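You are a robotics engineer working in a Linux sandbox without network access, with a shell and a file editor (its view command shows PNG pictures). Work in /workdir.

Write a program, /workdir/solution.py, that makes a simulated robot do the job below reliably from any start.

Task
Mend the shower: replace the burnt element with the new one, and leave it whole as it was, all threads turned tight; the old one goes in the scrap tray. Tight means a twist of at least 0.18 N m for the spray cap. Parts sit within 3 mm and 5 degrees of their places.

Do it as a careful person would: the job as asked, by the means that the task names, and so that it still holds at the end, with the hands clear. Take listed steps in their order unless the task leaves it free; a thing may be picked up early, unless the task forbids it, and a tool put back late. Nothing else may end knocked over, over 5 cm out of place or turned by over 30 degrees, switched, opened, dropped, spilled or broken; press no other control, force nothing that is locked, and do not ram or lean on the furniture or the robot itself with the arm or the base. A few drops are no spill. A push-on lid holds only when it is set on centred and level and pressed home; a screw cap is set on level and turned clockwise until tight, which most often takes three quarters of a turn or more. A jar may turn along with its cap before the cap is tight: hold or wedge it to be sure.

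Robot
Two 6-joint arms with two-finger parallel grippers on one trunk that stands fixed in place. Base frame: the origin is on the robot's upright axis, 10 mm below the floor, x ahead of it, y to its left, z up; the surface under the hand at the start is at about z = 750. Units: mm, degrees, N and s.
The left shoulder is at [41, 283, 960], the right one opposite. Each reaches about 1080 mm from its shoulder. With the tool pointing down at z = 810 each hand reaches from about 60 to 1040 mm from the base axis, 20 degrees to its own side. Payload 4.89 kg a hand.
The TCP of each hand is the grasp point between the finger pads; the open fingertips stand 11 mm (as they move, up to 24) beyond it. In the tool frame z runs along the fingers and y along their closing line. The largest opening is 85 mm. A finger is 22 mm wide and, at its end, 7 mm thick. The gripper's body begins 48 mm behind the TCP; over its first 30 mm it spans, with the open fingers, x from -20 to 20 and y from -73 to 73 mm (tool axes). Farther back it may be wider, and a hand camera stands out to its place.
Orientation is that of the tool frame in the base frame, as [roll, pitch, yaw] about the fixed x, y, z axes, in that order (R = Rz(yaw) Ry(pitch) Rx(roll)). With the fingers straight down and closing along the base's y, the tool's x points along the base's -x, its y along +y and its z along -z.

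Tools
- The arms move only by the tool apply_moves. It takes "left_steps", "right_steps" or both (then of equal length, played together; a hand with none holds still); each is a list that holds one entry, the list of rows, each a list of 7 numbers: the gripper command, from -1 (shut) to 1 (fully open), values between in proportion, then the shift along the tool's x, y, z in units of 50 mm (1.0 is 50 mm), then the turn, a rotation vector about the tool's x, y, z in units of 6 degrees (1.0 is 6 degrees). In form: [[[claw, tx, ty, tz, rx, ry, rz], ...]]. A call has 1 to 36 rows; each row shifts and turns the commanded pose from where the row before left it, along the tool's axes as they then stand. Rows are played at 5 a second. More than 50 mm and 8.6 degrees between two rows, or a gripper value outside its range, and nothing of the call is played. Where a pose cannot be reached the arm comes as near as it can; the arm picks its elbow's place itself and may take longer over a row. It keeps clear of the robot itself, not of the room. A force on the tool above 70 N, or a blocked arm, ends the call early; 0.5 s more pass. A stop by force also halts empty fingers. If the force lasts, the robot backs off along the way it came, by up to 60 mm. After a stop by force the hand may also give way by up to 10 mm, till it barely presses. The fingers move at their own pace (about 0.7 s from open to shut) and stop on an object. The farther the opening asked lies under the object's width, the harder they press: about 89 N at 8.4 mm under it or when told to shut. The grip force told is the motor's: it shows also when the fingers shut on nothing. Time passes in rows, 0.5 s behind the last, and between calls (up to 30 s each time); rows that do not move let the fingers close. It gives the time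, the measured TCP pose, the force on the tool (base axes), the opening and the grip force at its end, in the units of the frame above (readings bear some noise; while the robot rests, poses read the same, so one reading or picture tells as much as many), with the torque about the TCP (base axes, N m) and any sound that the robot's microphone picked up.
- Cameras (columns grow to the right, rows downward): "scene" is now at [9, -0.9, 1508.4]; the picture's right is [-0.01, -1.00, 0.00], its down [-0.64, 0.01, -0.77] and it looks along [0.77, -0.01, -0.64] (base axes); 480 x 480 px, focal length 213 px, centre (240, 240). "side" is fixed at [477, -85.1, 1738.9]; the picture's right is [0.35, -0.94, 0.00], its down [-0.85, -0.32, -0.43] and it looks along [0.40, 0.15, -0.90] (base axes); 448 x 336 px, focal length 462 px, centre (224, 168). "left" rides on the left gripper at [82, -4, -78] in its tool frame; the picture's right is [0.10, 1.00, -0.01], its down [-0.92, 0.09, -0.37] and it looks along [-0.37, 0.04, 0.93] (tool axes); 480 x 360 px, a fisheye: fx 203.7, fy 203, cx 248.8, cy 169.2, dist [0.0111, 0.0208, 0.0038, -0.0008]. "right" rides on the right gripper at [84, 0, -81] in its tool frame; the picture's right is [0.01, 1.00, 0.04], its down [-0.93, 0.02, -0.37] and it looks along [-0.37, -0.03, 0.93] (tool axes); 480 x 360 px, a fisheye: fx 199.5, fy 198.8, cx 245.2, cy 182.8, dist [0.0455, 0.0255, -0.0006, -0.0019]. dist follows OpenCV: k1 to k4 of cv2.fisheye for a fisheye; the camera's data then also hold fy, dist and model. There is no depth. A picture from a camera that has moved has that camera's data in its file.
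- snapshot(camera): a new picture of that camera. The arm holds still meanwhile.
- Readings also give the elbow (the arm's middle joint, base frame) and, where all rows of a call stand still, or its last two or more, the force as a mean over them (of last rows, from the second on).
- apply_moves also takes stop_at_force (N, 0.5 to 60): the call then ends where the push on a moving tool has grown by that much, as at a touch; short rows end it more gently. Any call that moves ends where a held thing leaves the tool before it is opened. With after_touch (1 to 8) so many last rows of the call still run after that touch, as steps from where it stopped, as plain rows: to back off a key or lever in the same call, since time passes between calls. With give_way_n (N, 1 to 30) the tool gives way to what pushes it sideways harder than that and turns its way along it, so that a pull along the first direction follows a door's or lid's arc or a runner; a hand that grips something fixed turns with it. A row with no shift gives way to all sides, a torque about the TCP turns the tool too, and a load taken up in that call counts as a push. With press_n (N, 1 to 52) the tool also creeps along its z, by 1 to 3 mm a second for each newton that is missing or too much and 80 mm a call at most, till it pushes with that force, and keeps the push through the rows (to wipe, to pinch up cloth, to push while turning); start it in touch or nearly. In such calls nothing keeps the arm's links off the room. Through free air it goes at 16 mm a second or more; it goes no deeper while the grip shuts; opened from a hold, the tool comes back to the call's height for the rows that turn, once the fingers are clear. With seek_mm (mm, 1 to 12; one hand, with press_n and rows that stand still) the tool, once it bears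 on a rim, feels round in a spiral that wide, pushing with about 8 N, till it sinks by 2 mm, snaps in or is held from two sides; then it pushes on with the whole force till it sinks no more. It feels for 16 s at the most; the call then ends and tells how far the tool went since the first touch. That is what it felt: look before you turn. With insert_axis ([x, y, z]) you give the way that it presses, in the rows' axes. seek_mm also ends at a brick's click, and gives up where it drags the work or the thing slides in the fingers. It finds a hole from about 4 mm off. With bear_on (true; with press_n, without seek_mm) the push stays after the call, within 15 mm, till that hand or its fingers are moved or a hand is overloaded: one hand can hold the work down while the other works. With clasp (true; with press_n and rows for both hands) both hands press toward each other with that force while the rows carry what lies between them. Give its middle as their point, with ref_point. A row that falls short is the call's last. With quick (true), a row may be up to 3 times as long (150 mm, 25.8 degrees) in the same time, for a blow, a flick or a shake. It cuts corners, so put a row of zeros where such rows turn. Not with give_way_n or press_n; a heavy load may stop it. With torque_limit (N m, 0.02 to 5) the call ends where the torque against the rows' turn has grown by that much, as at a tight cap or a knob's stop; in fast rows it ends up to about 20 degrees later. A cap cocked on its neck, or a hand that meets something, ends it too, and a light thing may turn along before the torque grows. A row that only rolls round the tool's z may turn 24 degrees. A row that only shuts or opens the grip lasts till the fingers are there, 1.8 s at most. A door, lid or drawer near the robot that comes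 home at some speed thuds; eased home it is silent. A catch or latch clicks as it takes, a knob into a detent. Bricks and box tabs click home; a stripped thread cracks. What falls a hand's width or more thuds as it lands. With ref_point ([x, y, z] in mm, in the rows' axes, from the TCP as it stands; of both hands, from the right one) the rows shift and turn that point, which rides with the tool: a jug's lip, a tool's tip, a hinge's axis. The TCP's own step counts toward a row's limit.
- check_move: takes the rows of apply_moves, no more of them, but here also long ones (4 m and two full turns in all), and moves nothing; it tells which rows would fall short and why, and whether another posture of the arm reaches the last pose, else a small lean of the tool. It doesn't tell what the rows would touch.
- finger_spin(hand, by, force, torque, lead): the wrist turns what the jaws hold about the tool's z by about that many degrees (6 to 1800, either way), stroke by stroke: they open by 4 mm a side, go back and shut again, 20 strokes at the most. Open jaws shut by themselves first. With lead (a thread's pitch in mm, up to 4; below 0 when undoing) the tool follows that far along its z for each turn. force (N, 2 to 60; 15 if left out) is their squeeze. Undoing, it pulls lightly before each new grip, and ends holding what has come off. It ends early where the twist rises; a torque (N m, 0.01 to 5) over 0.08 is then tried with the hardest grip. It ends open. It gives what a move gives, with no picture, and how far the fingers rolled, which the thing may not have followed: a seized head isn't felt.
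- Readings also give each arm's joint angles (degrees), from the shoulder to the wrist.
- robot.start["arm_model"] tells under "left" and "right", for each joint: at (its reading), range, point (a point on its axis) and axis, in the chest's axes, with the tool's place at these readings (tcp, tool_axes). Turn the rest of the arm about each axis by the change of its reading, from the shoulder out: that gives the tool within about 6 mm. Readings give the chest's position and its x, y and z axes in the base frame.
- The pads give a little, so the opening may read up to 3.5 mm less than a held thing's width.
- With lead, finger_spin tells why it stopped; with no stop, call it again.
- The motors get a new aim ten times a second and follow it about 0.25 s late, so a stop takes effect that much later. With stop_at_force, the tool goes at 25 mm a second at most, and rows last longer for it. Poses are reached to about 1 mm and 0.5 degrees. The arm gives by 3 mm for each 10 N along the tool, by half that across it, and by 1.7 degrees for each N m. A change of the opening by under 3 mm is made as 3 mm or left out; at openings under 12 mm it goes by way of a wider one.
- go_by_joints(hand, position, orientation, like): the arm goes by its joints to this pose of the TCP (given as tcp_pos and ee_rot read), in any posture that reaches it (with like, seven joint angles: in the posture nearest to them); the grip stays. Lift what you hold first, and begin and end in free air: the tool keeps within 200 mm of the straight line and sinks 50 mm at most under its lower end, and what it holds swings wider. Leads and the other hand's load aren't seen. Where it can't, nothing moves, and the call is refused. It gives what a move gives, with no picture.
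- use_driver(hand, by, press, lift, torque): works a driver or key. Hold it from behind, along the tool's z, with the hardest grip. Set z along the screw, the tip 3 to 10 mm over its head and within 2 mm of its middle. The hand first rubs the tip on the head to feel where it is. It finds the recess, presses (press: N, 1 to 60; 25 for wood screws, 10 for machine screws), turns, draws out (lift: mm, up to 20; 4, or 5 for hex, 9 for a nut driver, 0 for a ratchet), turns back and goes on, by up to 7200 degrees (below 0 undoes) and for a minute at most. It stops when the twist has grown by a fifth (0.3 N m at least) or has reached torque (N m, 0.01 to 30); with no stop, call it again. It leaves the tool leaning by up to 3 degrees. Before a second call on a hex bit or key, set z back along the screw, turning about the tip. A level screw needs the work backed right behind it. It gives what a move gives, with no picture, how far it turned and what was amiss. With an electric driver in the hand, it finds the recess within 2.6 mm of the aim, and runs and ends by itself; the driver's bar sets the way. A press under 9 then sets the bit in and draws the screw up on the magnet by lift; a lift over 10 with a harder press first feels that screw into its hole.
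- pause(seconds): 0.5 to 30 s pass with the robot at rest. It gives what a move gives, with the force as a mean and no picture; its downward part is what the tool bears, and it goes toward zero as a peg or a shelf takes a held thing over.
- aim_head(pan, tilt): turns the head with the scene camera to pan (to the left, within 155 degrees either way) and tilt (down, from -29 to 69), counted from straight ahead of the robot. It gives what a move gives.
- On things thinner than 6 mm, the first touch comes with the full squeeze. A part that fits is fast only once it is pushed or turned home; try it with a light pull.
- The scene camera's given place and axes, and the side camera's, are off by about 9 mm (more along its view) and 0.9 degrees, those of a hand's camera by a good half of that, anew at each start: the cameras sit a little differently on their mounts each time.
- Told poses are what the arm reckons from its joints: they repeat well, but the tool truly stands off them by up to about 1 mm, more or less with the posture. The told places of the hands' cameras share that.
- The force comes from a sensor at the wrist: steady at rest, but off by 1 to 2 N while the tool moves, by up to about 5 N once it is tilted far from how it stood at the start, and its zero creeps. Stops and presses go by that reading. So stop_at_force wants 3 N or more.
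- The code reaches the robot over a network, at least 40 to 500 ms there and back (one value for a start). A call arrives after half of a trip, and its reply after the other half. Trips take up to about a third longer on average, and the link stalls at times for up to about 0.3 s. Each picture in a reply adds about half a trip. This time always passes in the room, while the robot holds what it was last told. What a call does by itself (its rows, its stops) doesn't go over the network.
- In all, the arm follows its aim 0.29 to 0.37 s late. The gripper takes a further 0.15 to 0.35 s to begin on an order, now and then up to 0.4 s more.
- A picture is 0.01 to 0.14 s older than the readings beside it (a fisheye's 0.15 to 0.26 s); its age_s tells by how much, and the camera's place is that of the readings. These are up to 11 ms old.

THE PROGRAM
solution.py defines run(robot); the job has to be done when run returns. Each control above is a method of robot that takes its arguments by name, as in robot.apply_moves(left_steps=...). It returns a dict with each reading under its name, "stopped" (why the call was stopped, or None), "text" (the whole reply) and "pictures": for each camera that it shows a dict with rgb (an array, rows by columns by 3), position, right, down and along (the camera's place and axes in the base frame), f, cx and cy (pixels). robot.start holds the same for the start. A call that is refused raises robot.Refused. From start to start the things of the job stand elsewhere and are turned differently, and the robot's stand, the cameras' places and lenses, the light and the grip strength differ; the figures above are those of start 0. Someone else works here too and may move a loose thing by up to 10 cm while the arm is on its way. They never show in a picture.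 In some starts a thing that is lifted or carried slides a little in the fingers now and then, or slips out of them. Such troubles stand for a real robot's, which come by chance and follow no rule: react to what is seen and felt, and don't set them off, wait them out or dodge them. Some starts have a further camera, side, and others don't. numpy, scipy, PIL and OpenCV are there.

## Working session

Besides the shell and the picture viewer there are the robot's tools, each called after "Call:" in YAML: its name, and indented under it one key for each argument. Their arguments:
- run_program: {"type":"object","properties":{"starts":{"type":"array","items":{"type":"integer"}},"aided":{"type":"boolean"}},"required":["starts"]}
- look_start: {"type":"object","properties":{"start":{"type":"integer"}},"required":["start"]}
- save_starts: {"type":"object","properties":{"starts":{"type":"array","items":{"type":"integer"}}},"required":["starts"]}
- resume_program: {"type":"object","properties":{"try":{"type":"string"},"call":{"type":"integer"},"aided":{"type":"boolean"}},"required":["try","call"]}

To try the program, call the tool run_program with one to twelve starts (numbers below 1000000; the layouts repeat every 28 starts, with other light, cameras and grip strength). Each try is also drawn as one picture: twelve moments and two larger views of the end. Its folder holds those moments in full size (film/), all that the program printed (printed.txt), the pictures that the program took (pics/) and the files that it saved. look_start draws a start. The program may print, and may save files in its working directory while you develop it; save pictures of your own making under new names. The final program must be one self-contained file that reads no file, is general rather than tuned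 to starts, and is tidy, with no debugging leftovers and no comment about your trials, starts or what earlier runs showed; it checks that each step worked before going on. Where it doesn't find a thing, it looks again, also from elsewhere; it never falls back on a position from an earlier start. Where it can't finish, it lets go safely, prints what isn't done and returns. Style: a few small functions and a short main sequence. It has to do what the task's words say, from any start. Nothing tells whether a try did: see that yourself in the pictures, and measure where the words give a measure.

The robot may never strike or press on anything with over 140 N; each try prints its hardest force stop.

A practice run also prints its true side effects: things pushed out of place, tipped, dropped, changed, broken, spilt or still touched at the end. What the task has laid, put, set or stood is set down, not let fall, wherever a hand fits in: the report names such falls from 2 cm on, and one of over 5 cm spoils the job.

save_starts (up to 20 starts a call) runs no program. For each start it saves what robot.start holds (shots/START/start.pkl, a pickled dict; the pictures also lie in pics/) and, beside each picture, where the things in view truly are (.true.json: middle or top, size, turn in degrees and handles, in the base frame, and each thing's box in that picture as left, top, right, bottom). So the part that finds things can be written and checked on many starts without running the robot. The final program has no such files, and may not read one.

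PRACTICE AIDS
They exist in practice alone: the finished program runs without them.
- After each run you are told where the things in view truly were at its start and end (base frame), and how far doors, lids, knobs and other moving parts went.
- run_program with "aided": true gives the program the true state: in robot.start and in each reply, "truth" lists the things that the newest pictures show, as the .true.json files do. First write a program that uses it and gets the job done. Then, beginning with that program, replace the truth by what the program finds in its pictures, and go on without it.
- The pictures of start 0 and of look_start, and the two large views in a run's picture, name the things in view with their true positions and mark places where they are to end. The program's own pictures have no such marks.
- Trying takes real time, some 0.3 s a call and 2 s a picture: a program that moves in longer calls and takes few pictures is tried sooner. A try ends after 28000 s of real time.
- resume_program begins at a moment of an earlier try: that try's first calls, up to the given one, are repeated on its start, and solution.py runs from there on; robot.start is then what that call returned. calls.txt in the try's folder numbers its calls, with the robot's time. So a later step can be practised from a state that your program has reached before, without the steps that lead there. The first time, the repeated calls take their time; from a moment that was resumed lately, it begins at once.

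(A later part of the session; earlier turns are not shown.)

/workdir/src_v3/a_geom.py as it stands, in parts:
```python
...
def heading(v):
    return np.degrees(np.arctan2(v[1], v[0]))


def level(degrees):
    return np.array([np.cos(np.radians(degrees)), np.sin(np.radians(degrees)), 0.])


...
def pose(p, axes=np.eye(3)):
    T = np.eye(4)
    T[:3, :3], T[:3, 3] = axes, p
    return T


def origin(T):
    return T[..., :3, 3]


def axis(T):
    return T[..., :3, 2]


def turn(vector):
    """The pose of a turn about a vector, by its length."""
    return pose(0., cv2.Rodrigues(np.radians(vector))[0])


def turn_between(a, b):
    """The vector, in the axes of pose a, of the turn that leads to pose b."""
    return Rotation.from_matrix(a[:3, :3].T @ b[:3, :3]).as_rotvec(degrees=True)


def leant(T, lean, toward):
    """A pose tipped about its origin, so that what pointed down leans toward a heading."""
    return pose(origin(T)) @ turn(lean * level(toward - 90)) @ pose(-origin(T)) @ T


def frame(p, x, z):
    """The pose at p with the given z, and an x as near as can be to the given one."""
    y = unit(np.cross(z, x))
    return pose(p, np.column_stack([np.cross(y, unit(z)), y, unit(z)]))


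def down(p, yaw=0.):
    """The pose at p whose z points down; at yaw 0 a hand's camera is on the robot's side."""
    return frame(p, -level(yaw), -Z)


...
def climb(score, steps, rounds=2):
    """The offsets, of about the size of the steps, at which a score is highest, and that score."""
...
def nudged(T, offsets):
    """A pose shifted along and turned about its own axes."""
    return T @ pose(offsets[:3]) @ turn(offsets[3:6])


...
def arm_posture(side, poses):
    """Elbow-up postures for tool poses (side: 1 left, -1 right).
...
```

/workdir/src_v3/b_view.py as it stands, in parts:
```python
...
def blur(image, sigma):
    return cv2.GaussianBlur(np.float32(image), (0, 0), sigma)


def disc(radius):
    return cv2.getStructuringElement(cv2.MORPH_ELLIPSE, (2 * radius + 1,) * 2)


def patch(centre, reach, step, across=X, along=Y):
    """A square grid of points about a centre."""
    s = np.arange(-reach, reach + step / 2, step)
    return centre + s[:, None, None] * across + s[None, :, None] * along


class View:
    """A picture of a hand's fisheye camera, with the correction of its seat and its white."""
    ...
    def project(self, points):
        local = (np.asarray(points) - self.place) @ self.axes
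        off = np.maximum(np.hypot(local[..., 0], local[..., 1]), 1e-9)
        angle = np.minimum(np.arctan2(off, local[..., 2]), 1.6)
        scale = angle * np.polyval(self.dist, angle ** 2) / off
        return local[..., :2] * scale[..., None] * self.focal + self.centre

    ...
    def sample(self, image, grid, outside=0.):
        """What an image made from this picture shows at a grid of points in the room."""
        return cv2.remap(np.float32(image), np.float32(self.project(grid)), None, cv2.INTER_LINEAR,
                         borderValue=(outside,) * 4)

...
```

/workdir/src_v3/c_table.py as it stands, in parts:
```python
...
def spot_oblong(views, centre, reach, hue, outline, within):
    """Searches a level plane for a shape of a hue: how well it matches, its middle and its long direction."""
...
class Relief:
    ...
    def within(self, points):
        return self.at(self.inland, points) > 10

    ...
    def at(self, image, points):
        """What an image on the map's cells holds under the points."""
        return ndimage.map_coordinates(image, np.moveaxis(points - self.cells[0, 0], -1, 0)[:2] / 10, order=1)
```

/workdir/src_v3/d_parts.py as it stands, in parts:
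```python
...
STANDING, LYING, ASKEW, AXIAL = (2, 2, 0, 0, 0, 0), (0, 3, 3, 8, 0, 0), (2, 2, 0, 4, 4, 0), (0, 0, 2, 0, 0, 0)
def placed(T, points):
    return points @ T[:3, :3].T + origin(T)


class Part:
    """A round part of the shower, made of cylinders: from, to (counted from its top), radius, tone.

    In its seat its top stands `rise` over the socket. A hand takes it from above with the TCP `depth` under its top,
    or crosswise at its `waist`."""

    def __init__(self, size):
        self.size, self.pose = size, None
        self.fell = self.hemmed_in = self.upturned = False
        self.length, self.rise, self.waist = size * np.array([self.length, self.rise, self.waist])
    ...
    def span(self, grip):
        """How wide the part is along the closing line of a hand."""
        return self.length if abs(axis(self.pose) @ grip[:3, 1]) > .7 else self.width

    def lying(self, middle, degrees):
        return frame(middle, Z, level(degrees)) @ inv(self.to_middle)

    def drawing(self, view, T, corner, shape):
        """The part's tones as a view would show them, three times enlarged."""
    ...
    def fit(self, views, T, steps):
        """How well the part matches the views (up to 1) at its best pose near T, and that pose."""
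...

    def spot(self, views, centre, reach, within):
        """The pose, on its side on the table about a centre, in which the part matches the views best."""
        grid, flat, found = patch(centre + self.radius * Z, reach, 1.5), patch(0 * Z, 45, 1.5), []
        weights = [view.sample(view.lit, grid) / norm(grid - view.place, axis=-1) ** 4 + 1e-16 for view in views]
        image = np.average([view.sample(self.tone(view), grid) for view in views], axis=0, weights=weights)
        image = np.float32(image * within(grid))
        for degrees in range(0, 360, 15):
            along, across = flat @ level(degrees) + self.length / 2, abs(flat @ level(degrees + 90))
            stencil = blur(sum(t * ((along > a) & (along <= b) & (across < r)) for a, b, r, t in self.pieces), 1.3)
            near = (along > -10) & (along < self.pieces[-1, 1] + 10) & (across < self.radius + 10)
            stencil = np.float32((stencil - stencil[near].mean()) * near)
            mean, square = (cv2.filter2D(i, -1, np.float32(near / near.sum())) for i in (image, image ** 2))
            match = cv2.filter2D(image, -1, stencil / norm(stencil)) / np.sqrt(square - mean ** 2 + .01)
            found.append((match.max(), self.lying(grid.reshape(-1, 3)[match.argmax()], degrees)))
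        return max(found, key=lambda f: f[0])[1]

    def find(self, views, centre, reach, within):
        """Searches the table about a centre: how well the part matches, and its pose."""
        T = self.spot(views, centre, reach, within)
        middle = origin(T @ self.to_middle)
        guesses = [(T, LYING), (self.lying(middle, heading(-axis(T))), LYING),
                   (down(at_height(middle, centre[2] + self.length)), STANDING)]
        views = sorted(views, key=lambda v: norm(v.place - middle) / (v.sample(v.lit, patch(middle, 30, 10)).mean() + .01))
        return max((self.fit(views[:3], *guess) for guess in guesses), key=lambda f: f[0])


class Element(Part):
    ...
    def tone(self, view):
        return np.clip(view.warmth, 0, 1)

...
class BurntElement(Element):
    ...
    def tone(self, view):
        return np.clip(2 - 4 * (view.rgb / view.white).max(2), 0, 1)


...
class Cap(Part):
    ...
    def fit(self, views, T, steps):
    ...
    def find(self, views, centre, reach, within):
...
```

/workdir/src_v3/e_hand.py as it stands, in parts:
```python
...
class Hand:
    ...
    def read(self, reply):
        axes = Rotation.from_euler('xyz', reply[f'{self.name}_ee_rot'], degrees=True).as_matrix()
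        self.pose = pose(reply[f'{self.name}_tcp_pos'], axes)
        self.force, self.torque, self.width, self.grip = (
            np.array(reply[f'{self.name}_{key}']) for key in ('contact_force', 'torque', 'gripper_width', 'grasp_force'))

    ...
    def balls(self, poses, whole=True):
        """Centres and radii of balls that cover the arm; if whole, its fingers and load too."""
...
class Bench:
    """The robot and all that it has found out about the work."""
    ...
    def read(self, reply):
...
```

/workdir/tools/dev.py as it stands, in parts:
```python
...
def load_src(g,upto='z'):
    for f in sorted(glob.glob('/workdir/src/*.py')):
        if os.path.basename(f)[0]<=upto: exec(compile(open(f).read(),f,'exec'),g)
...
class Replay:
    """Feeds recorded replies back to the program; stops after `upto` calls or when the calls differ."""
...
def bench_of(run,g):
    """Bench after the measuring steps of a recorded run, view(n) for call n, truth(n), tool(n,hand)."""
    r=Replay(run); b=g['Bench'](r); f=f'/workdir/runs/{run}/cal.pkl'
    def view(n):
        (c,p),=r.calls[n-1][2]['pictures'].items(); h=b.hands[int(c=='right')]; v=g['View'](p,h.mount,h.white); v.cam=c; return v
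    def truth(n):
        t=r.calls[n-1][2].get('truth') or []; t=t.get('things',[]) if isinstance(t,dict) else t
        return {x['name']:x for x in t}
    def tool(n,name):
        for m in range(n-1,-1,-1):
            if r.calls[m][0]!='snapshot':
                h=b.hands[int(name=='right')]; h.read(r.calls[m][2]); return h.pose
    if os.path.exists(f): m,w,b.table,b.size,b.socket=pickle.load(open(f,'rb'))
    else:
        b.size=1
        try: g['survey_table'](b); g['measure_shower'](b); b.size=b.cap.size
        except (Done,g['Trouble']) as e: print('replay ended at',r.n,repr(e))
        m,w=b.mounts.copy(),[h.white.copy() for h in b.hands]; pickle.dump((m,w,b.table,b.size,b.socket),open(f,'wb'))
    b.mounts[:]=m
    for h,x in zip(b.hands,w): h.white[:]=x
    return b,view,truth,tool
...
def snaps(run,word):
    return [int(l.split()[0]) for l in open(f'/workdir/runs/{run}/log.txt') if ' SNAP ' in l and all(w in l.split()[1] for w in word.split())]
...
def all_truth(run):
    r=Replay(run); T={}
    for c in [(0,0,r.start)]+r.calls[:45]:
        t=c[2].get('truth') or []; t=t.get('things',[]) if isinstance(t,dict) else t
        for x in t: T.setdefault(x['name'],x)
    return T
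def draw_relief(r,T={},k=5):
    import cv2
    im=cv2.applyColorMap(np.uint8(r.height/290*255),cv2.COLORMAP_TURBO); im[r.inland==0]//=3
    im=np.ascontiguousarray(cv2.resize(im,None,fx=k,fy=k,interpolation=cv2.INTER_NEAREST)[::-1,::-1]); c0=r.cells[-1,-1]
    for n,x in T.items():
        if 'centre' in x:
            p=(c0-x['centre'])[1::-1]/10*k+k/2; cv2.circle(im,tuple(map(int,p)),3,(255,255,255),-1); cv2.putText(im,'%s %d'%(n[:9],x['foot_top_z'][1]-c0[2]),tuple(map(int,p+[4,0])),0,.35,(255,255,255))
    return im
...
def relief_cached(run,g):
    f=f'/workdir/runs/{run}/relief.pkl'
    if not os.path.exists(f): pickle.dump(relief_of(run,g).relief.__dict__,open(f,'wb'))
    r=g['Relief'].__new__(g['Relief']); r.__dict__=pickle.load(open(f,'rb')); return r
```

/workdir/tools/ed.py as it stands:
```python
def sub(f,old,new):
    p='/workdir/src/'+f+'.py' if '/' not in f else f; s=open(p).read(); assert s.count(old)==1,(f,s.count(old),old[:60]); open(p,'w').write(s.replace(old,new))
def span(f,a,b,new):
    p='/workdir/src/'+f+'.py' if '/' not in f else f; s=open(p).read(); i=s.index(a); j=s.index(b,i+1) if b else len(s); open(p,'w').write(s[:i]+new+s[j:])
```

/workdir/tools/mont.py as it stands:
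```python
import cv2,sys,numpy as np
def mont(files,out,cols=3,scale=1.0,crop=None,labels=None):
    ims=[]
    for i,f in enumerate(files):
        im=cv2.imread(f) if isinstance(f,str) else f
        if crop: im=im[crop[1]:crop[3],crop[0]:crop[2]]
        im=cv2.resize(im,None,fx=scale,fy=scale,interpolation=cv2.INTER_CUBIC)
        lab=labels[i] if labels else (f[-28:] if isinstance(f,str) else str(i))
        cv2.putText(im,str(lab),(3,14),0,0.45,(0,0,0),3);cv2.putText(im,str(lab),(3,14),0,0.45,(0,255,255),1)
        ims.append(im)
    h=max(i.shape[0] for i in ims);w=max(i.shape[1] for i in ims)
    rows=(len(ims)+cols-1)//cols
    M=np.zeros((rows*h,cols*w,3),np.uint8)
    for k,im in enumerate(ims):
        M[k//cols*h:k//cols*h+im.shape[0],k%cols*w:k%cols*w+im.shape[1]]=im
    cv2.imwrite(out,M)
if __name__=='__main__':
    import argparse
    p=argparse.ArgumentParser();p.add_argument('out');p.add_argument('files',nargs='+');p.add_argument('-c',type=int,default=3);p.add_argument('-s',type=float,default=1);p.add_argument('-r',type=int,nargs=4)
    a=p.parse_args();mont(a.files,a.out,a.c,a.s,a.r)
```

```bash
cd /workdir && cat > exp/t_close.py <<'E'
# finder on all recorded close looks: python3 exp/t_close.py new|burnt|cup [patch.py]
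import sys,pickle; sys.path.insert(0,'tools')
from dev import *
from multiprocessing import Pool
g={}; load_src(g)
if len(sys.argv)>2: exec(open(sys.argv[2]).read(),g)
globals().update({k:v for k,v in g.items() if k[0]!='_'}); cv2.setNumThreads(1)
kind={'new':Element,'burnt':BurntElement,'cup':Cup,'cap':Cap}[sys.argv[1]]
D=[d for d in pickle.load(open('cache/close.pkl','rb')) if d['where'].endswith('look_at')]
R={r:relief_cached(r,g) for r in {d['run'] for d in D}}
def f(d):
    v=View(d['pic'],d['mount'],d['white']); z=v.axes@[0,-.37,.93]; c=v.place+z*(d['table']-v.place[2])/z[2]
    p=kind(d['size']); m,T=p.find([v],c,150,R[d['run']].open_ground); mid=origin(T@p.to_middle)
    t=d['truth'].get(p.name); tc=np.array(t['centre']) if t else np.ones(3)*1e4
    there=abs(tc-c)[:2].max()<130 and tc[2]<d['table']+40
    return d['run'],d['n'],there,round(m,2),round(norm((mid-tc)[:2]),1),int(norm((tc-c)[:2])),int(norm((mid-c)[:2])),'S' if axis(T)[2]<-.9 else 'L',tc[2]>d['table']+140 and tc[2]<2000
O=[o[:-1] for o in Pool(2).map(f,D) if not o[-1]]
ok=[o for o in O if o[2] and o[4]<8]; near=[o[3] for o in ok if o[5]<40]
print('there',sum(o[2] for o in O),'found',len(ok),'err mean %.2f'%np.mean([o[4] for o in ok if o[5]<40]),'near scores',np.percentile(near,[0,5,25,50,100]))
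print(' low',[o[:2]+o[3:] for o in sorted(ok,key=lambda o:o[3])[:6]])
print(' missed',[o[:2]+o[3:] for o in O if o[2] and o[4]>=8][:8])
print(' false',[o[:2]+(o[3],)+o[6:] for o in sorted([o for o in O if o[4]>=15],key=lambda o:-o[3])[:8]])
E
export OMP_NUM_THREADS=1; time python3 exp/t_close.py new | sed 's/np.float64//g; s/np.float32//g; s/_start/:/g'
```

```text
there 82 found 72 err mean 1.12 near scores [0.73 0.75 0.76 0.77 0.79]
 low [('021:48', 330, (0.71), (2.9), 95, 97, 'L'), ('016:11', 141, (0.73), (0.8), 23, 23, 'L'), ('018:23', 168, (0.73), (2.7), 1, 3, 'L'), ('018:14', 146, (0.75), (2.7), 15, 12, 'L'), ('018:15', 148, (0.75), (1.3), 10, 10, 'L'), ('017:10', 163, (0.76), (1.1), 11, 10, 'L')]
 missed [('021:46', 155, (0.68), (41.2), 21, 41, 'L'), ('021:46', 158, (0.63), (41.4), 51, 24, 'L'), ('021:46', 161, (0.68), (41.5), 31, 60, 'L'), ('021:46', 163, (0.63), (41.0), 51, 20, 'L'), ('021:46', 173, (0.67), (41.7), 51, 90, 'L'), ('021:46', 176, (0.63), (42.0), 42, 25, 'L'), ('021:46', 186, (0.61), (41.6), 53, 45, 'L'), ('021:46', 192, (0.65), (41.1), 22, 59, 'L')]
 false [('021:46', 181, (0.7), 165, 'L'), ('021:46', 155, (0.68), 41, 'L'), ('021:46', 161, (0.68), 60, 'L'), ('021:46', 173, (0.67), 90, 'L'), ('021:46', 192, (0.65), 59, 'L'), ('017:10', 137, (0.63), 111, 'L'), ('021:46', 158, (0.63), 24, 'L'), ('021:46', 163, (0.63), 20, 'L')]
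real	0m36.291s
user	1m10.708s
sys	0m0.530s
```

```bash
cd /workdir && cat > /tmp/v1.py <<'E'
def _tone(self, view):
    r, _, b = cv2.split(np.float32(blur(view.rgb, .6) / view.white))
    return np.clip(view.warmth, 0, 1) * np.clip((r - b) / .7, 0, 1)
Element.tone = _tone
E
cat > /tmp/v2.py <<'E'
def _fit(self, views, T, steps):
    middle, crops = T @ self.to_middle, []
    for view in views:
        half = int(view.focal[0] * (self.length / 2 + 22) / norm(origin(middle) - view.place))
        centre = np.rint(view.project(origin(middle)))
        crop = cv2.getRectSubPix(np.float32(self.tone(view)), (2 * half + 1,) * 2, centre)
        crops.append((view, centre - half, cv2.resize(crop, None, fx=3, fy=3)))
    def score(x):
        total = 0
        for view, corner, crop in crops:
            drawn = self.drawing(view, nudged(middle, x) @ inv(self.to_middle), corner, crop.shape)
            near = cv2.dilate(drawn, np.ones((19, 19), np.uint8)) > 0
            a, b = drawn[near], crop[near]
            if len(a):
                total += np.mean((a - a.mean()) * b) / (a.std() * np.hypot(b.std(), .1) + 1e-9)
        return total / len(crops)
    x, match = climb(score, steps)
    return match, nudged(middle, x) @ inv(self.to_middle)
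def _spot(self, views, centre, reach, within):
    grid, flat, found = patch(centre + self.radius * Z, reach, 1.5), patch(0 * Z, 45, 1.5), []
    weights = [view.sample(view.lit, grid) / norm(grid - view.place, axis=-1) ** 4 + 1e-16 for view in views]
    image = np.average([view.sample(self.tone(view), grid) for view in views], axis=0, weights=weights)
    image = np.float32(image * within(grid))
    end = self.pieces[-1, 1]
    for degrees in range(0, 360, 15):
        along, across = flat @ level(degrees) + self.length / 2, abs(flat @ level(degrees + 90))
        whole = blur(sum(t * ((along > a) & (along <= b) & (across < r)) for a, b, r, t in self.pieces), 1.3)
        ms = []
        for lo, hi in ((-10, end * .6), (end * .4, end + 10)):
            near = (along > lo) & (along < hi) & (across < self.radius + 10)
            stencil = np.float32((whole - whole[near].mean()) * near)
            mean, square = (cv2.filter2D(i, -1, np.float32(near / near.sum())) for i in (image, image ** 2))
            ms.append(cv2.filter2D(image, -1, stencil / norm(stencil)) / np.sqrt(square - mean ** 2 + .01))
        match = np.minimum(*ms)
        found.append((match.max(), self.lying(grid.reshape(-1, 3)[match.argmax()], degrees)))
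    return max(found, key=lambda f: f[0])[1]
Part.spot = _spot
E
export OMP_NUM_THREADS=1; for v in v1 v2; do echo $v; python3 exp/t_close.py new /tmp/$v.py | sed 's/np.float64//g; s/np.float32//g; s/_start/:/g; s/[()]//g'; done
```

```text
v1
there 82 found 74 err mean 1.10 near scores [0.76 0.78 0.79 0.81 0.85]
 low ['021:48', 330, 0.72, 3.0, 95, 98, 'L', '016:11', 141, 0.76, 0.7, 23, 23, 'L', '018:23', 168, 0.76, 2.6, 1, 3, 'L', '018:15', 148, 0.77, 1.3, 10, 10, 'L', '017:10', 163, 0.78, 1.2, 11, 10, 'L', '017:13', 150, 0.78, 1.0, 9, 8, 'L']
 missed ['020:21', 236, 0.66, 15.1, 95, 92, 'L', '021:46', 158, 0.67, 41.6, 51, 24, 'L', '021:46', 161, 0.68, 41.7, 31, 60, 'L', '021:46', 163, 0.66, 41.7, 51, 23, 'L', '021:46', 176, 0.67, 42.0, 42, 25, 'L', '021:46', 186, 0.65, 42.4, 53, 43, 'L', '021:46', 195, 0.65, 41.8, 31, 24, 'L', '021:46', 205, 0.64, 42.6, 49, 15, 'L']
 false ['021:46', 181, 0.72, 165, 'L', '021:46', 161, 0.68, 60, 'L', '021:46', 158, 0.67, 24, 'L', '021:46', 176, 0.67, 25, 'L', '020:21', 236, 0.66, 92, 'L', '021:46', 163, 0.66, 23, 'L', '021:30', 109, 0.65, 196, 'L', '021:46', 186, 0.65, 43, 'L']
v2
there 82 found 76 err mean 1.13 near scores [0.73 0.74 0.76 0.77 0.79]
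 low ['021:48', 330, 0.71, 2.9, 95, 97, 'L', '016:11', 141, 0.73, 0.8, 23, 23, 'L', '018:23', 168, 0.73, 2.7, 1, 3, 'L', '021:46', 161, 0.73, 1.6, 31, 30, 'L', '021:46', 176, 0.74, 0.6, 42, 43, 'L', '021:46', 195, 0.74, 1.0, 31, 31, 'L']
 missed ['021:46', 155, 0.43, 84.6, 21, 83, 'S', '021:46', 158, 0.46, 188.9, 51, 184, 'L', '021:46', 163, 0.32, 77.1, 51, 93, 'L', '021:46', 186, 0.46, 152.0, 53, 130, 'L', '021:46', 192, 0.42, 145.2, 22, 152, 'L', '021:46', 205, 0.34, 141.9, 49, 165, 'L']
 false ['021:46', 181, 0.69, 166, 'L', '017:10', 137, 0.63, 111, 'L', '018:22', 154, 0.62, 116, 'L', '021:48', 159, 0.6, 10, 'L', '021:52', 154, 0.58, 16, 'L', '021:52', 165, 0.58, 3, 'L', '016:11', 118, 0.57, 123, 'S', '021:48', 139, 0.57, 7, 'L']
```

```bash
cd /workdir && cat /tmp/v1.py /tmp/v2.py > /tmp/v12.py && sed 's/    image = np.float32(image \* within(grid))/    image = cv2.morphologyEx(np.float32(image), cv2.MORPH_TOPHAT, disc(10)) * within(grid)/' /tmp/v2.py > /tmp/v3.py && cat > tools/tc.sh <<'E'
#!/bin/bash
cd /workdir; OMP_NUM_THREADS=1 python3 exp/t_close.py "$@" | sed "s/np.float64//g; s/np.float32//g; s/_start/:/g; s/), (/; /g; s/[(),']//g" | cut -c1-330
E
chmod +x tools/tc.sh; for v in v12 v3; do echo $v; tools/tc.sh new /tmp/$v.py; done
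```

```text
v12
there 82 found 81 err mean 1.11 near scores [0.76 0.78 0.79 0.81 0.85]
 low [021:48 330 0.72; 3.0 95 98 L; 016:11 141 0.76; 0.8 23 23 L; 018:23 168 0.76; 2.6 1 3 L; 018:15 148 0.77; 1.3 10 10 L; 017:10 163 0.78; 1.2 11 10 L; 017:13 150 0.78; 1.0 9 8 L]
 missed [021:46 186 0.46; 140.7 53 137 L]
 false [021:46 181 0.72 164 L; 020:6 267 0.65 237 L; 018:6 235 0.57 193 L; 020:6 237 0.57 192 L; 020:0 327 0.55 190 L; 021:29 87 0.54 136 S; 018:22 312 0.53 262 L; 020:25 135 0.53 68 L]
v3
there 82 found 82 err mean 1.13 near scores [0.72 0.73 0.76 0.77 0.79]
 low [021:48 330 0.71; 2.9 95 97 L; 021:46 155 0.72; 1.0 21 21 L; 016:11 141 0.73; 0.8 23 23 L; 018:23 168 0.73; 2.7 1 3 L; 021:46 158 0.73; 0.7 51 52 L; 021:46 161 0.73; 1.6 31 30 L]
 missed []
 false [021:46 181 0.69 166 L; 017:10 137 0.63 111 L; 018:22 154 0.62 116 L; 021:29 138 0.61 15 L; 021:32 104 0.6 162 S; 021:48 159 0.6 10 L; 021:46 260 0.58 226 L; 021:52 154 0.58 16 L]
```

```bash
cd /workdir && python3 - <<'E'
import sys; sys.path.insert(0,'tools')
from ed import *
span('src/d_parts.py','    def spot(self','    def find(self','''    def spot(self, views, centre, reach, within):
        """The pose, on its side on the table about a centre, in which both ends of the part match the views best."""
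        grid, flat, found = patch(centre + self.radius * Z, reach, 1.5), patch(0 * Z, 45, 1.5), []
        weights = [view.sample(view.lit, grid) / norm(grid - view.place, axis=-1) ** 4 + 1e-16 for view in views]
        image = np.average([view.sample(self.tone(view), grid) for view in views], axis=0, weights=weights)
        image = cv2.morphologyEx(np.float32(image), cv2.MORPH_TOPHAT, disc(int(self.radius))) * within(grid)
        for degrees in range(0, 360, 15):
            along, across = flat @ level(degrees) + self.length / 2, abs(flat @ level(degrees + 90))
            stencil = blur(sum(t * ((along > a) & (along <= b) & (across < r)) for a, b, r, t in self.pieces), 1.3)
            ends = [(abs(along / self.pieces[-1, 1] - at) < .4) & (across < self.radius + 10) for at in (.2, .8)]
            match = np.minimum(*(likeness(image, stencil, end) for end in ends))
            found.append((match.max(), self.lying(grid.reshape(-1, 3)[match.argmax()], degrees)))
        return max(found, key=lambda f: f[0])[1]

''')
sub('src/d_parts.py','''class Part:
''','''def likeness(image, stencil, mask):
    """How well the masked part of a stencil correlates with an image, at each of its places."""
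    stencil = np.float32((stencil - stencil[mask].mean()) * mask)
    mean, square = (cv2.filter2D(i, -1, np.float32(mask / mask.sum())) for i in (image, image ** 2))
    return cv2.filter2D(image, -1, stencil / norm(stencil)) / np.sqrt(mask.sum() * (square - mean ** 2 + .01))


class Part:
''')
E
grep -n "def find" src/d_parts.py; echo new; tools/tc.sh new; echo new+v1; tools/tc.sh new /tmp/v1.py; echo cup; tools/tc.sh cup; echo burnt; tools/tc.sh burnt
```

```text
97:    def find(self, views, centre, reach, within):
194:    def find(self, views, centre, reach, within):
new
there 82 found 82 err mean 1.13 near scores [0.72 0.73 0.76 0.77 0.79]
 low [021:48 330 0.71; 2.9 95 97 L; 021:46 155 0.72; 1.0 21 21 L; 016:11 141 0.73; 0.8 23 23 L; 018:23 168 0.73; 2.7 1 3 L; 021:46 158 0.73; 0.7 51 52 L; 021:46 161 0.73; 1.6 31 30 L]
 missed []
 false [021:46 181 0.69 166 L; 017:10 137 0.63 111 L; 018:22 154 0.62 116 L; 021:29 138 0.61 15 L; 021:48 159 0.6 10 L; 021:52 154 0.58 16 L; 016:11 118 0.57 123 S; 021:46 284 0.57 149 L]
new+v1
there 82 found 82 err mean 1.10 near scores [0.76 0.78 0.79 0.81 0.85]
 low [021:48 330 0.72; 3.0 95 98 L; 016:11 141 0.76; 0.8 23 23 L; 018:23 168 0.76; 2.6 1 3 L; 018:15 148 0.77; 1.3 10 10 L; 017:10 163 0.78; 1.2 11 10 L; 017:13 150 0.78; 1.0 9 8 L]
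 missed []
 false [021:46 181 0.72 164 L; 020:6 267 0.65 237 L; 021:52 125 0.61 184 L; 018:6 235 0.57 193 L; 020:6 237 0.57 192 L; 020:0 327 0.55 190 L; 021:29 87 0.54 136 S; 018:22 312 0.53 262 L]
cup
there 70 found 67 err mean 0.72 near scores [0.87 0.9  0.93 0.94 0.95]
 low [020:14 250 0.83; 0.5 109 108 S; 016:11 241 0.87; 1.5 27 25 S; 021:39 225 0.87; 0.8 9 9 S; 021:32 123 0.88; 1.7 123 124 L; 020:0 281 0.89; 0.1 96 96 L; 021:32 134 0.89; 1.2 128 129 L]
 missed [021:46 158 0.75; 9.4 133 143 L; 021:46 163 0.72; 8.9 136 144 L; 021:46 189 0.33; 247.5 141 149 L]
 false [017:8 295 0.47 226 L; 021:48 162 0.47 141 L; 017:8 422 0.46 224 L; 021:46 249 0.45 131 L; 017:6 131 0.44 244 S; 020:27 174 0.39 279 L; 018:6 157 0.35 163 L; 021:30 151 0.35 180 L]
burnt
there 55 found 48 err mean 1.77 near scores [0.6  0.67 0.75 0.84 0.89]
 low [018:27 151 0.6; 0.5 15 15 L; 018:10 126 0.64; 6.2 39 45 L; 020:27 174 0.67; 4.0 15 16 L; 021:52 154 0.68; 2.4 17 16 L; 021:48 159 0.69; 0.9 9 10 L; 021:29 138 0.7; 1.7 16 15 L]
 missed [018:19 131 0.8; 8.9 23 16 L; 018:25 137 0.54; 69.0 5 65 L; 021:32 242 0.77; 8.6 112 105 L; 021:45 141 0.52; 179.4 21 162 L; 021:52 159 0.63; 8.7 6 14 L; 021:52 162 0.82; 9.5 135 126 L; 021:52 165 0.64; 8.8 5 13 L]
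 false [017:8 422 0.71 53 L; 018:15 148 0.71 50 L; 021:46 205 0.71 125 L; 021:46 255 0.71 154 L; 018:15 253 0.7 130 L; 021:35 128 0.7 205 L; 020:0 253 0.69 112 L; 021:46 186 0.69 113 L]
```

```bash
cd /workdir
cat > /tmp/a.py <<'E'
import sys,glob,re; sys.path.insert(0,'tools')
from dev import *
g={}; load_src(g); globals().update({k:v for k,v in g.items() if k[0]!='_'})
t0=Element.tone; exec(open('/tmp/v1.py').read(),g); t1=Element.tone
O={}
for r in sorted(glob.glob('runs/02[01]*/cal.pkl')):
    run=r.split('/')[1]; b,view,truth,tool=bench_of(run,g); L=open(f'runs/{run}/log.txt').read().split('\n')
    for l,m in zip(L,L[1:]):
        if ' SNAP ' in l and '> fit new element' in m and not l.split()[1].endswith('look_at'):
            n=int(l.split()[0]); w=l.split()[1].split('/')[-1]; v=view(n)
            mid,ax=[np.array(x.split(),float) for x in re.findall(r'\[([^\]]*)\]',m)[:2]]; p=Element(b.size)
            T=frame(mid,v.place-mid,np.sin(np.radians(ax)))@inv(p.to_middle)
            steps={'pick':LYING,'show_foot':ASKEW,'inspect':ASKEW}.get(w,AXIAL)
            if w=='pick': T=p.lying(mid,heading(np.sin(np.radians(ax))))
            o=[]
            for t in (t0,t1):
                Element.tone=t; o.append(p.fit([v],T,steps))
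            A,B=o[0][1]@p.to_middle,o[1][1]@p.to_middle
            O.setdefault(w,[]).append([o[0][0],o[1][0],*origin(inv(A)@B),*turn_between(A,B)[:2]])
np.set_printoptions(suppress=True,precision=2)
for w,o in O.items(): o=np.array(o); print(w,len(o),'mean',o.mean(0),'sd',o.std(0),'min',o.min(0)[:2])
E
OMP_NUM_THREADS=1 python3 /tmp/a.py
```

```text
pick 58 mean [ 0.82  0.82  0.   -0.02 -0.08  0.08  0.  ] sd [0.04 0.03 0.   0.16 0.27 0.3  0.  ] min [0.68 0.69]
inspect 53 mean [ 0.8   0.75 -0.18  0.01 -0.   -0.06 -0.31] sd [0.04 0.08 0.23 0.1  0.   0.37 1.55] min [0.7  0.51]
show_foot 64 mean [ 0.77  0.74 -0.35  0.05  0.   -0.02  1.69] sd [0.03 0.04 0.35 0.22 0.01 0.83 0.86] min [0.71 0.66]
measure_element 21 mean [0.82 0.83 0.   0.   0.02 0.   0.  ] sd [0.02 0.02 0.   0.   0.23 0.   0.  ] min [0.77 0.79]
look_around 17 mean [ 0.82  0.82 -0.   -0.   -0.41  0.    0.  ] sd [0.02 0.03 0.   0.   0.28 0.   0.  ] min [0.78 0.75]
```

```bash
cd /workdir && cat > /tmp/a.py <<'E'
import sys; sys.path.insert(0,'tools')
from dev import *
from mont import mont
g={}; load_src(g); I=[]
for s in (52,32,30,29):
    run=f'021_start{s}'; I.append(draw_relief(relief_cached(run,g),all_truth(run),5)[50:430,100:700])
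mont(I,'v/a.png',2,labels=[52,32,30,29])
E
python3 /tmp/a.py; grep -E 'TROUBLE|meeting_place' runs/021_start{30,32,52}/log.txt | cut -c10-150 | uniq -c
```

```text
      2 start30/log.txt:   > meeting_place [540.   60.  825.3]
      1 start30/log.txt:TROUBLE fit_element/bring/travel the right arm has no clear way
      1 start30/log.txt:   > meeting_place [540.   60.  825.3]
      1 start30/log.txt:TROUBLE fit_element/bring/travel the right arm has no clear way
      1 start30/log.txt:   > meeting_place [540.   60.  825.3]
      1 start30/log.txt:TROUBLE fit_element/bring/travel the right arm has no clear way
      1 start30/log.txt:   > meeting_place [540.   60.  825.3]
      1 start32/log.txt:TROUBLE remove_cup/put_aside/park/set_down/bring/travel/read the heating cup slipped out of the fingers
      5 start32/log.txt:TROUBLE fit_element/fetch/take_up there is no room to take the new element
      4 start32/log.txt:   > meeting_place [490.   60.  823.2]
      6 start52/log.txt:TROUBLE scrap_burnt/set_down there is no room to set the burnt element down
```

View /workdir/v/a.png

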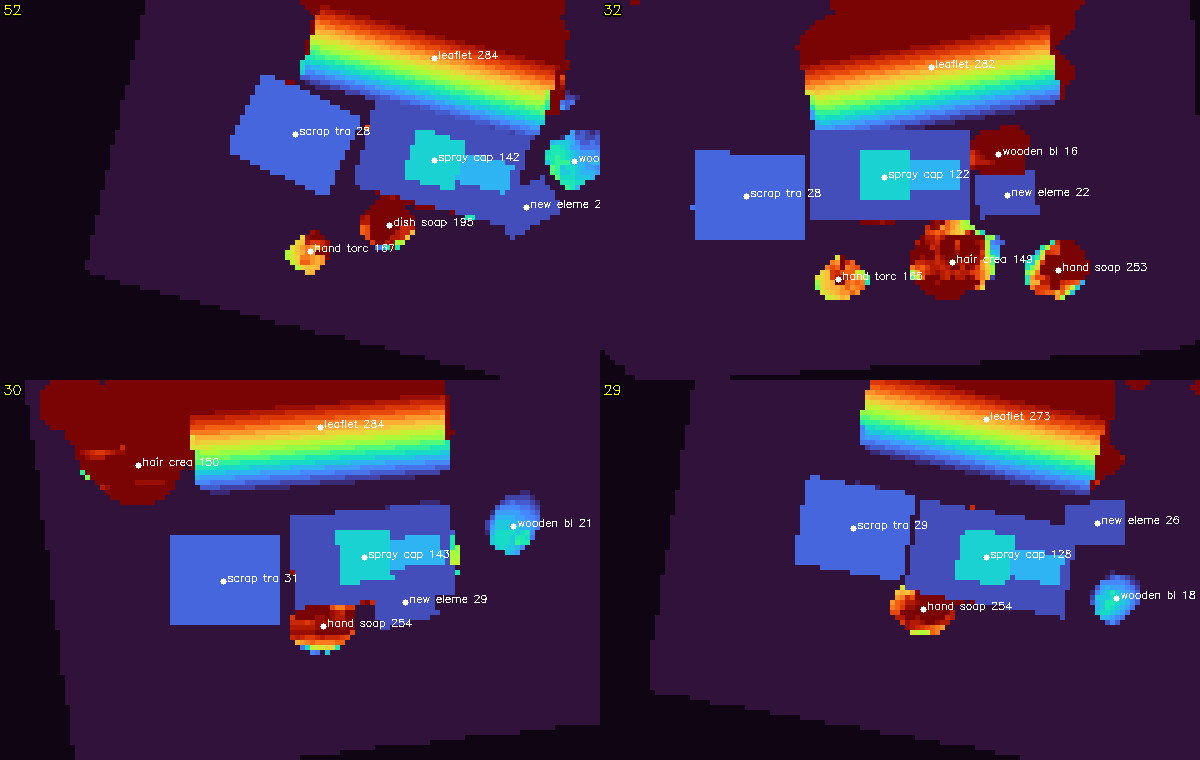

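```bash
cd /workdir && cat > tools/clear.py <<'E'
# true clearance between the arms' balls and the clutter over recorded (aided) runs
import sys,glob; sys.path.insert(0,'/workdir/tools')
from dev import *
g={}; load_src(g); globals().update({k:v for k,v in g.items() if k[0]!='_'})
def paths(R):
    last=R.start
    for n,(name,k,r) in enumerate(R.calls,1):
        if name!='apply_moves' or isinstance(r,str): continue
        h='left' if 'left_steps' in k else 'right'
        T=pose(last[h+'_tcp_pos'],Rotation.from_euler('xyz',last[h+'_ee_rot'],degrees=True).as_matrix()); P=[]
        for row in k[h+'_steps'][0]: T=T@pose(50*np.array(row[1:4]))@turn(6*np.array(row[4:],float)); P.append(T)
        last=r
        if not r['stopped']: yield n,h,np.array(P),(row[0]+1)*42.5
for pat in sys.argv[1:]:
  for r in sorted(glob.glob(f'/workdir/runs/{pat}*/calls.pkl')):
    run=r.split('/')[-2]; R=Replay(run); b=Bench(R); best={}
    T={n:x for n,x in all_truth(run).items() if 'size' in x and 'centre' in x and not any(w in n for w in('element','cap','cup','tray','scrap','leaflet','block')) and x['foot_top_z'][1]-x['foot_top_z'][0]>50 and x['centre'][0]<1300 and abs(x['centre'][1])<800}
    W={int(l.split()[0]):l.split()[2] for l in open(f'/workdir/runs/{run}/log.txt') if l[0].isdigit()}
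    for n,h,P,op in paths(R):
        H=b.hands[h=='right']; H.opening=op; C,rad=H.balls(P)
        for name,x in T.items():
            d=np.hypot(np.maximum(norm(C[...,:2]-x['centre'][:2],axis=-1)-max(x['size'][:2])/2,0),np.maximum(C[...,2]-x['foot_top_z'][1],0))-rad
            if d.min()<best.get(name,(1e9,))[0]: best[name]=(round(d.min()),n,W[n][:50],int(d.min(0).argmin()))
    if best: k=min(best,key=best.get); print(run[:3],run[9:],k,*best[k])
E
python3 tools/clear.py 020 021; python3 - <<'E'
import sys; sys.path.insert(0,'tools')
from dev import *
g={}; load_src(g); globals().update({k:v for k,v in g.items() if k[0]!='_'})
print([round(arm_posture(1,leant(down(np.array([937,15,775.]),0),l,-25)[None])[0][0]) for l in (0,10,20,30)])
print({n:x['size'] for r in ('021_start32','021_start39','021_start52','020_start8') for n,x in all_truth(r).items() if 'size' in x and len(x['size'])==3})
E
```

```text
020 0 hand torch 44 328 fit_cap/fetch/take_up/pick/travel 6
020 14 spray bottle 18 225 fit_element/lower/feel 14
020 25 spray bottle 31 92 remove_cap/put_aside/locate/look_for/look_at/trave 1
020 27 spray bottle 11 157 scrap_burnt/take_up/pick/take/grasp/jaws 18
020 3 hair cream tub 47 146 scrap_burnt/set_down/lower/feel 18
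020 6 hair cream tub 34 205 fit_element/measure_element/show_foot/move 20
020 8 spray bottle 8 177 fit_element/fetch/take_up/pick/take/grasp/jaws 18
021 29 hand soap bottle 28 219 fit_element/fetch/take_up/pick/take/move 18
021 30 hand soap bottle 34 333 fit_element/bring/travel 10
021 32 hand soap bottle 1 172 fit_element/fetch/take_up/pick/take/feel 16
021 33 citric acid beaker 46 199 fit_element/measure_element/show_foot/move 6
021 35 tallow tub 26 132 scrap_burnt/set_down/lower/feel 19
021 37 dish soap bottle 71 39 measure_shower/look_at/travel 10
021 39 cotton pad pack 44 159 fit_element/fetch/take_up/pick/take/grasp/jaws 18
021 40 hand soap bottle 44 234 fit_cup/fetch/locate/look_for/look_at/travel 8
021 45 hand soap bottle 32 312 fit_cap/twist 6
021 46 glued pipe 41 228 fit_element/fetch/locate/look_for/look_at/travel 10
021 48 tallow tub 27 217 fit_element/fetch/take_up/pick/take/feel 17
021 52 dish soap bottle 28 58 remove_cap/put_aside/take_out/unscrew/reach_in/tak 6
[-42, 0, 38, 69]
{'new element': [25.0, 25.0, 55.0], 'spray cap': [53.0, 53.0, 60.0], 'hand soap bottle': [78.0, 78.0, 255.0], 'hair cream tub': [134.0, 134.0, 151.0], 'hand torch': [56.0, 56.0, 167.0], 'scrap tray': [148.0, 102.0, 28.0], 'leaflet': [391.0, 179.0, 247.0], 'wooden block': [58.0, 48.0, 19.0], 'cotton pad pack': [50.0, 40.0, 185.0], 'dish soap bottle': [64.0, 64.0, 195.0], 'glued pipe': [33.0, 33.0, 110.0], 'spray bottle': [111.0, 58.0, 270.0]}
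```

```bash
cd /workdir
cat > /tmp/a.py <<'E'
import sys,glob; sys.path.insert(0,'tools')
from dev import *
from mont import mont
from multiprocessing import Pool
g={}; load_src(g); globals().update({k:v for k,v in g.items() if k[0]!='_'}); cv2.setNumThreads(1)
runs={r.split('/')[1][4:]:r.split('/')[1] for r in sorted(glob.glob('runs/*/relief.pkl'))}.values()
def f(run):
    b,view,truth,tool=bench_of(run,g); R=relief_cached(run,g); V=[view(n) for n in snaps(run,'survey_table')[:12]]; A=all_truth(run); t=A.get('wooden block')
    c=np.array([800,0,b.table+12]); m0,board,along=spot_oblong(V,c,700,31,off_board,R.within)
    F=inv(frame(board,along,Z))
    m,p,_=spot_oblong(V,c,700,31,lambda a,b:np.hypot(a,b)-24,lambda P:R.within(P)&(np.max(abs(placed(F,P))-[140,90,99],axis=-1)>0))
    gap=min([norm(np.subtract(x['centre'],t['centre'])[:2])-max(x['size'][:2])/2 for n,x in A.items() if 'centre' in x and n!='leaflet' and x['foot_top_z'][1]-x['foot_top_z'][0]>80]) if t else 0
    return '%s m%.2f e%s h%s/%s gap%d'%(run[9:],m,t and int(norm((p-t['centre'])[:2])),t and int(R.at(R.height,np.array([t['centre']]))[0]),t and int(t['foot_top_z'][1]-b.table),gap)
print('; '.join(Pool(2).map(f,runs)))
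E
OMP_NUM_THREADS=1 python3 /tmp/a.py
```

```text
multiprocessing.pool.RemoteTraceback: 
"""
Traceback (most recent call last):
  File "/tmp/a.py", line 12, in f
    gap=min([norm(np.subtract(x['centre'],t['centre'])[:2])-max(x['size'][:2])/2 for n,x in A.items() if 'centre' in x and n!='leaflet' and x['foot_top_z'][1]-x['foot_top_z'][0]>80]) if t else 0
        ~~~^^^^^^^^^^^^^^^^^^^^^^^^^^^^^^^^^^^^^^^^^^^^^^^^^^^^^^^^^^^^^^^^^^^^^^^^^^^^^^^^^^^^^^^^^^^^^^^^^^^^^^^^^^^^^^^^^^^^^^^^^^^^^^^^^^^^^^^^^^^^^^^^^^^^^^^^^^^^^^^^^^^^^^^^^^^
ValueError: min() iterable argument is empty
"""

The above exception was the direct cause of the following exception:

Traceback (most recent call last):
  File "/tmp/a.py", line 14, in <module>
    print('; '.join(Pool(2).map(f,runs)))
                    ~~~~~~~~~~~^^^^^^^^
ValueError: min() iterable argument is empty
```

```bash
cd /workdir && sed -i 's/\[0\]>80\]) if t/[0]>80]+[999]) if t/' /tmp/a.py && OMP_NUM_THREADS=1 python3 /tmp/a.py 2>&1 | tail -3
```

```text
11 m0.86 e5 h95/56 gap195; 2 m0.77 e5 h95/21 gap268; 1 m0.92 e1 h70/19 gap726; 10 m0.91 e1 h76/20 gap249; 13 m0.82 e1 h98/21 gap307; 6 m0.92 e2 h86/20 gap548; 8 m0.92 e1 h70/20 gap167; 14 m0.95 e3 h60/19 gap166; 15 m0.89 e2 h93/55 gap999; 16 m0.85 e2 h72/22 gap216; 19 m0.78 e7 h247/46 gap531; 21 m0.92 e3 h66/20 gap999; 22 m0.92 e482 h120/21 gap276; 23 m0.79 e4 h82/21 gap199; 25 m0.67 e3 h101/53 gap180; 27 m0.95 e1 h81/19 gap168; 0 m0.87 e2 h92/20 gap175; 3 m0.94 e11 h90/50 gap601; 29 m0.95 e3 h90/18 gap347; 30 m0.84 e3 h77/22 gap390; 32 m0.98 e1 h290/16 gap168; 33 m0.96 e1 h77/18 gap158; 35 m0.95 e1 h75/18 gap378; 39 m0.82 e5 h92/56 gap195; 40 m0.90 e1 h82/20 gap159; 45 m0.83 e2 h76/21 gap267; 46 m0.94 e2 h68/19 gap447; 48 m0.81 e5 h81/24 gap77; 52 m0.83 e1 h76/21 gap358
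```

```bash
cd /workdir && cat > /tmp/b.py <<'E'
import sys,glob; sys.path.insert(0,'tools')
from dev import *
from mont import mont
g={}; load_src(g); globals().update({k:v for k,v in g.items() if k[0]!='_'})
run='018_start22'
b,view,truth,tool=bench_of(run,g); R=relief_cached(run,g); V=[view(n) for n in snaps(run,'survey_table')[:12]]
c=np.array([800,0,b.table+12]); m0,board,along=spot_oblong(V,c,700,31,off_board,R.within); F=inv(frame(board,along,Z))
m,p,_=spot_oblong(V,c,700,31,lambda a,b:np.hypot(a,b)-24,lambda P:R.within(P)&(np.max(abs(placed(F,P))-[140,90,99],axis=-1)>0)); print(p,R.at(R.height,p[None]))
mont([crop(g,v,p,50,2,pts=[p]) for v in sorted(V,key=lambda v:norm(v.place-p))[:8:2]],'v/a.png',4)
E
python3 /tmp/b.py
```

```text
[656. 200. 756.] [280.]
```

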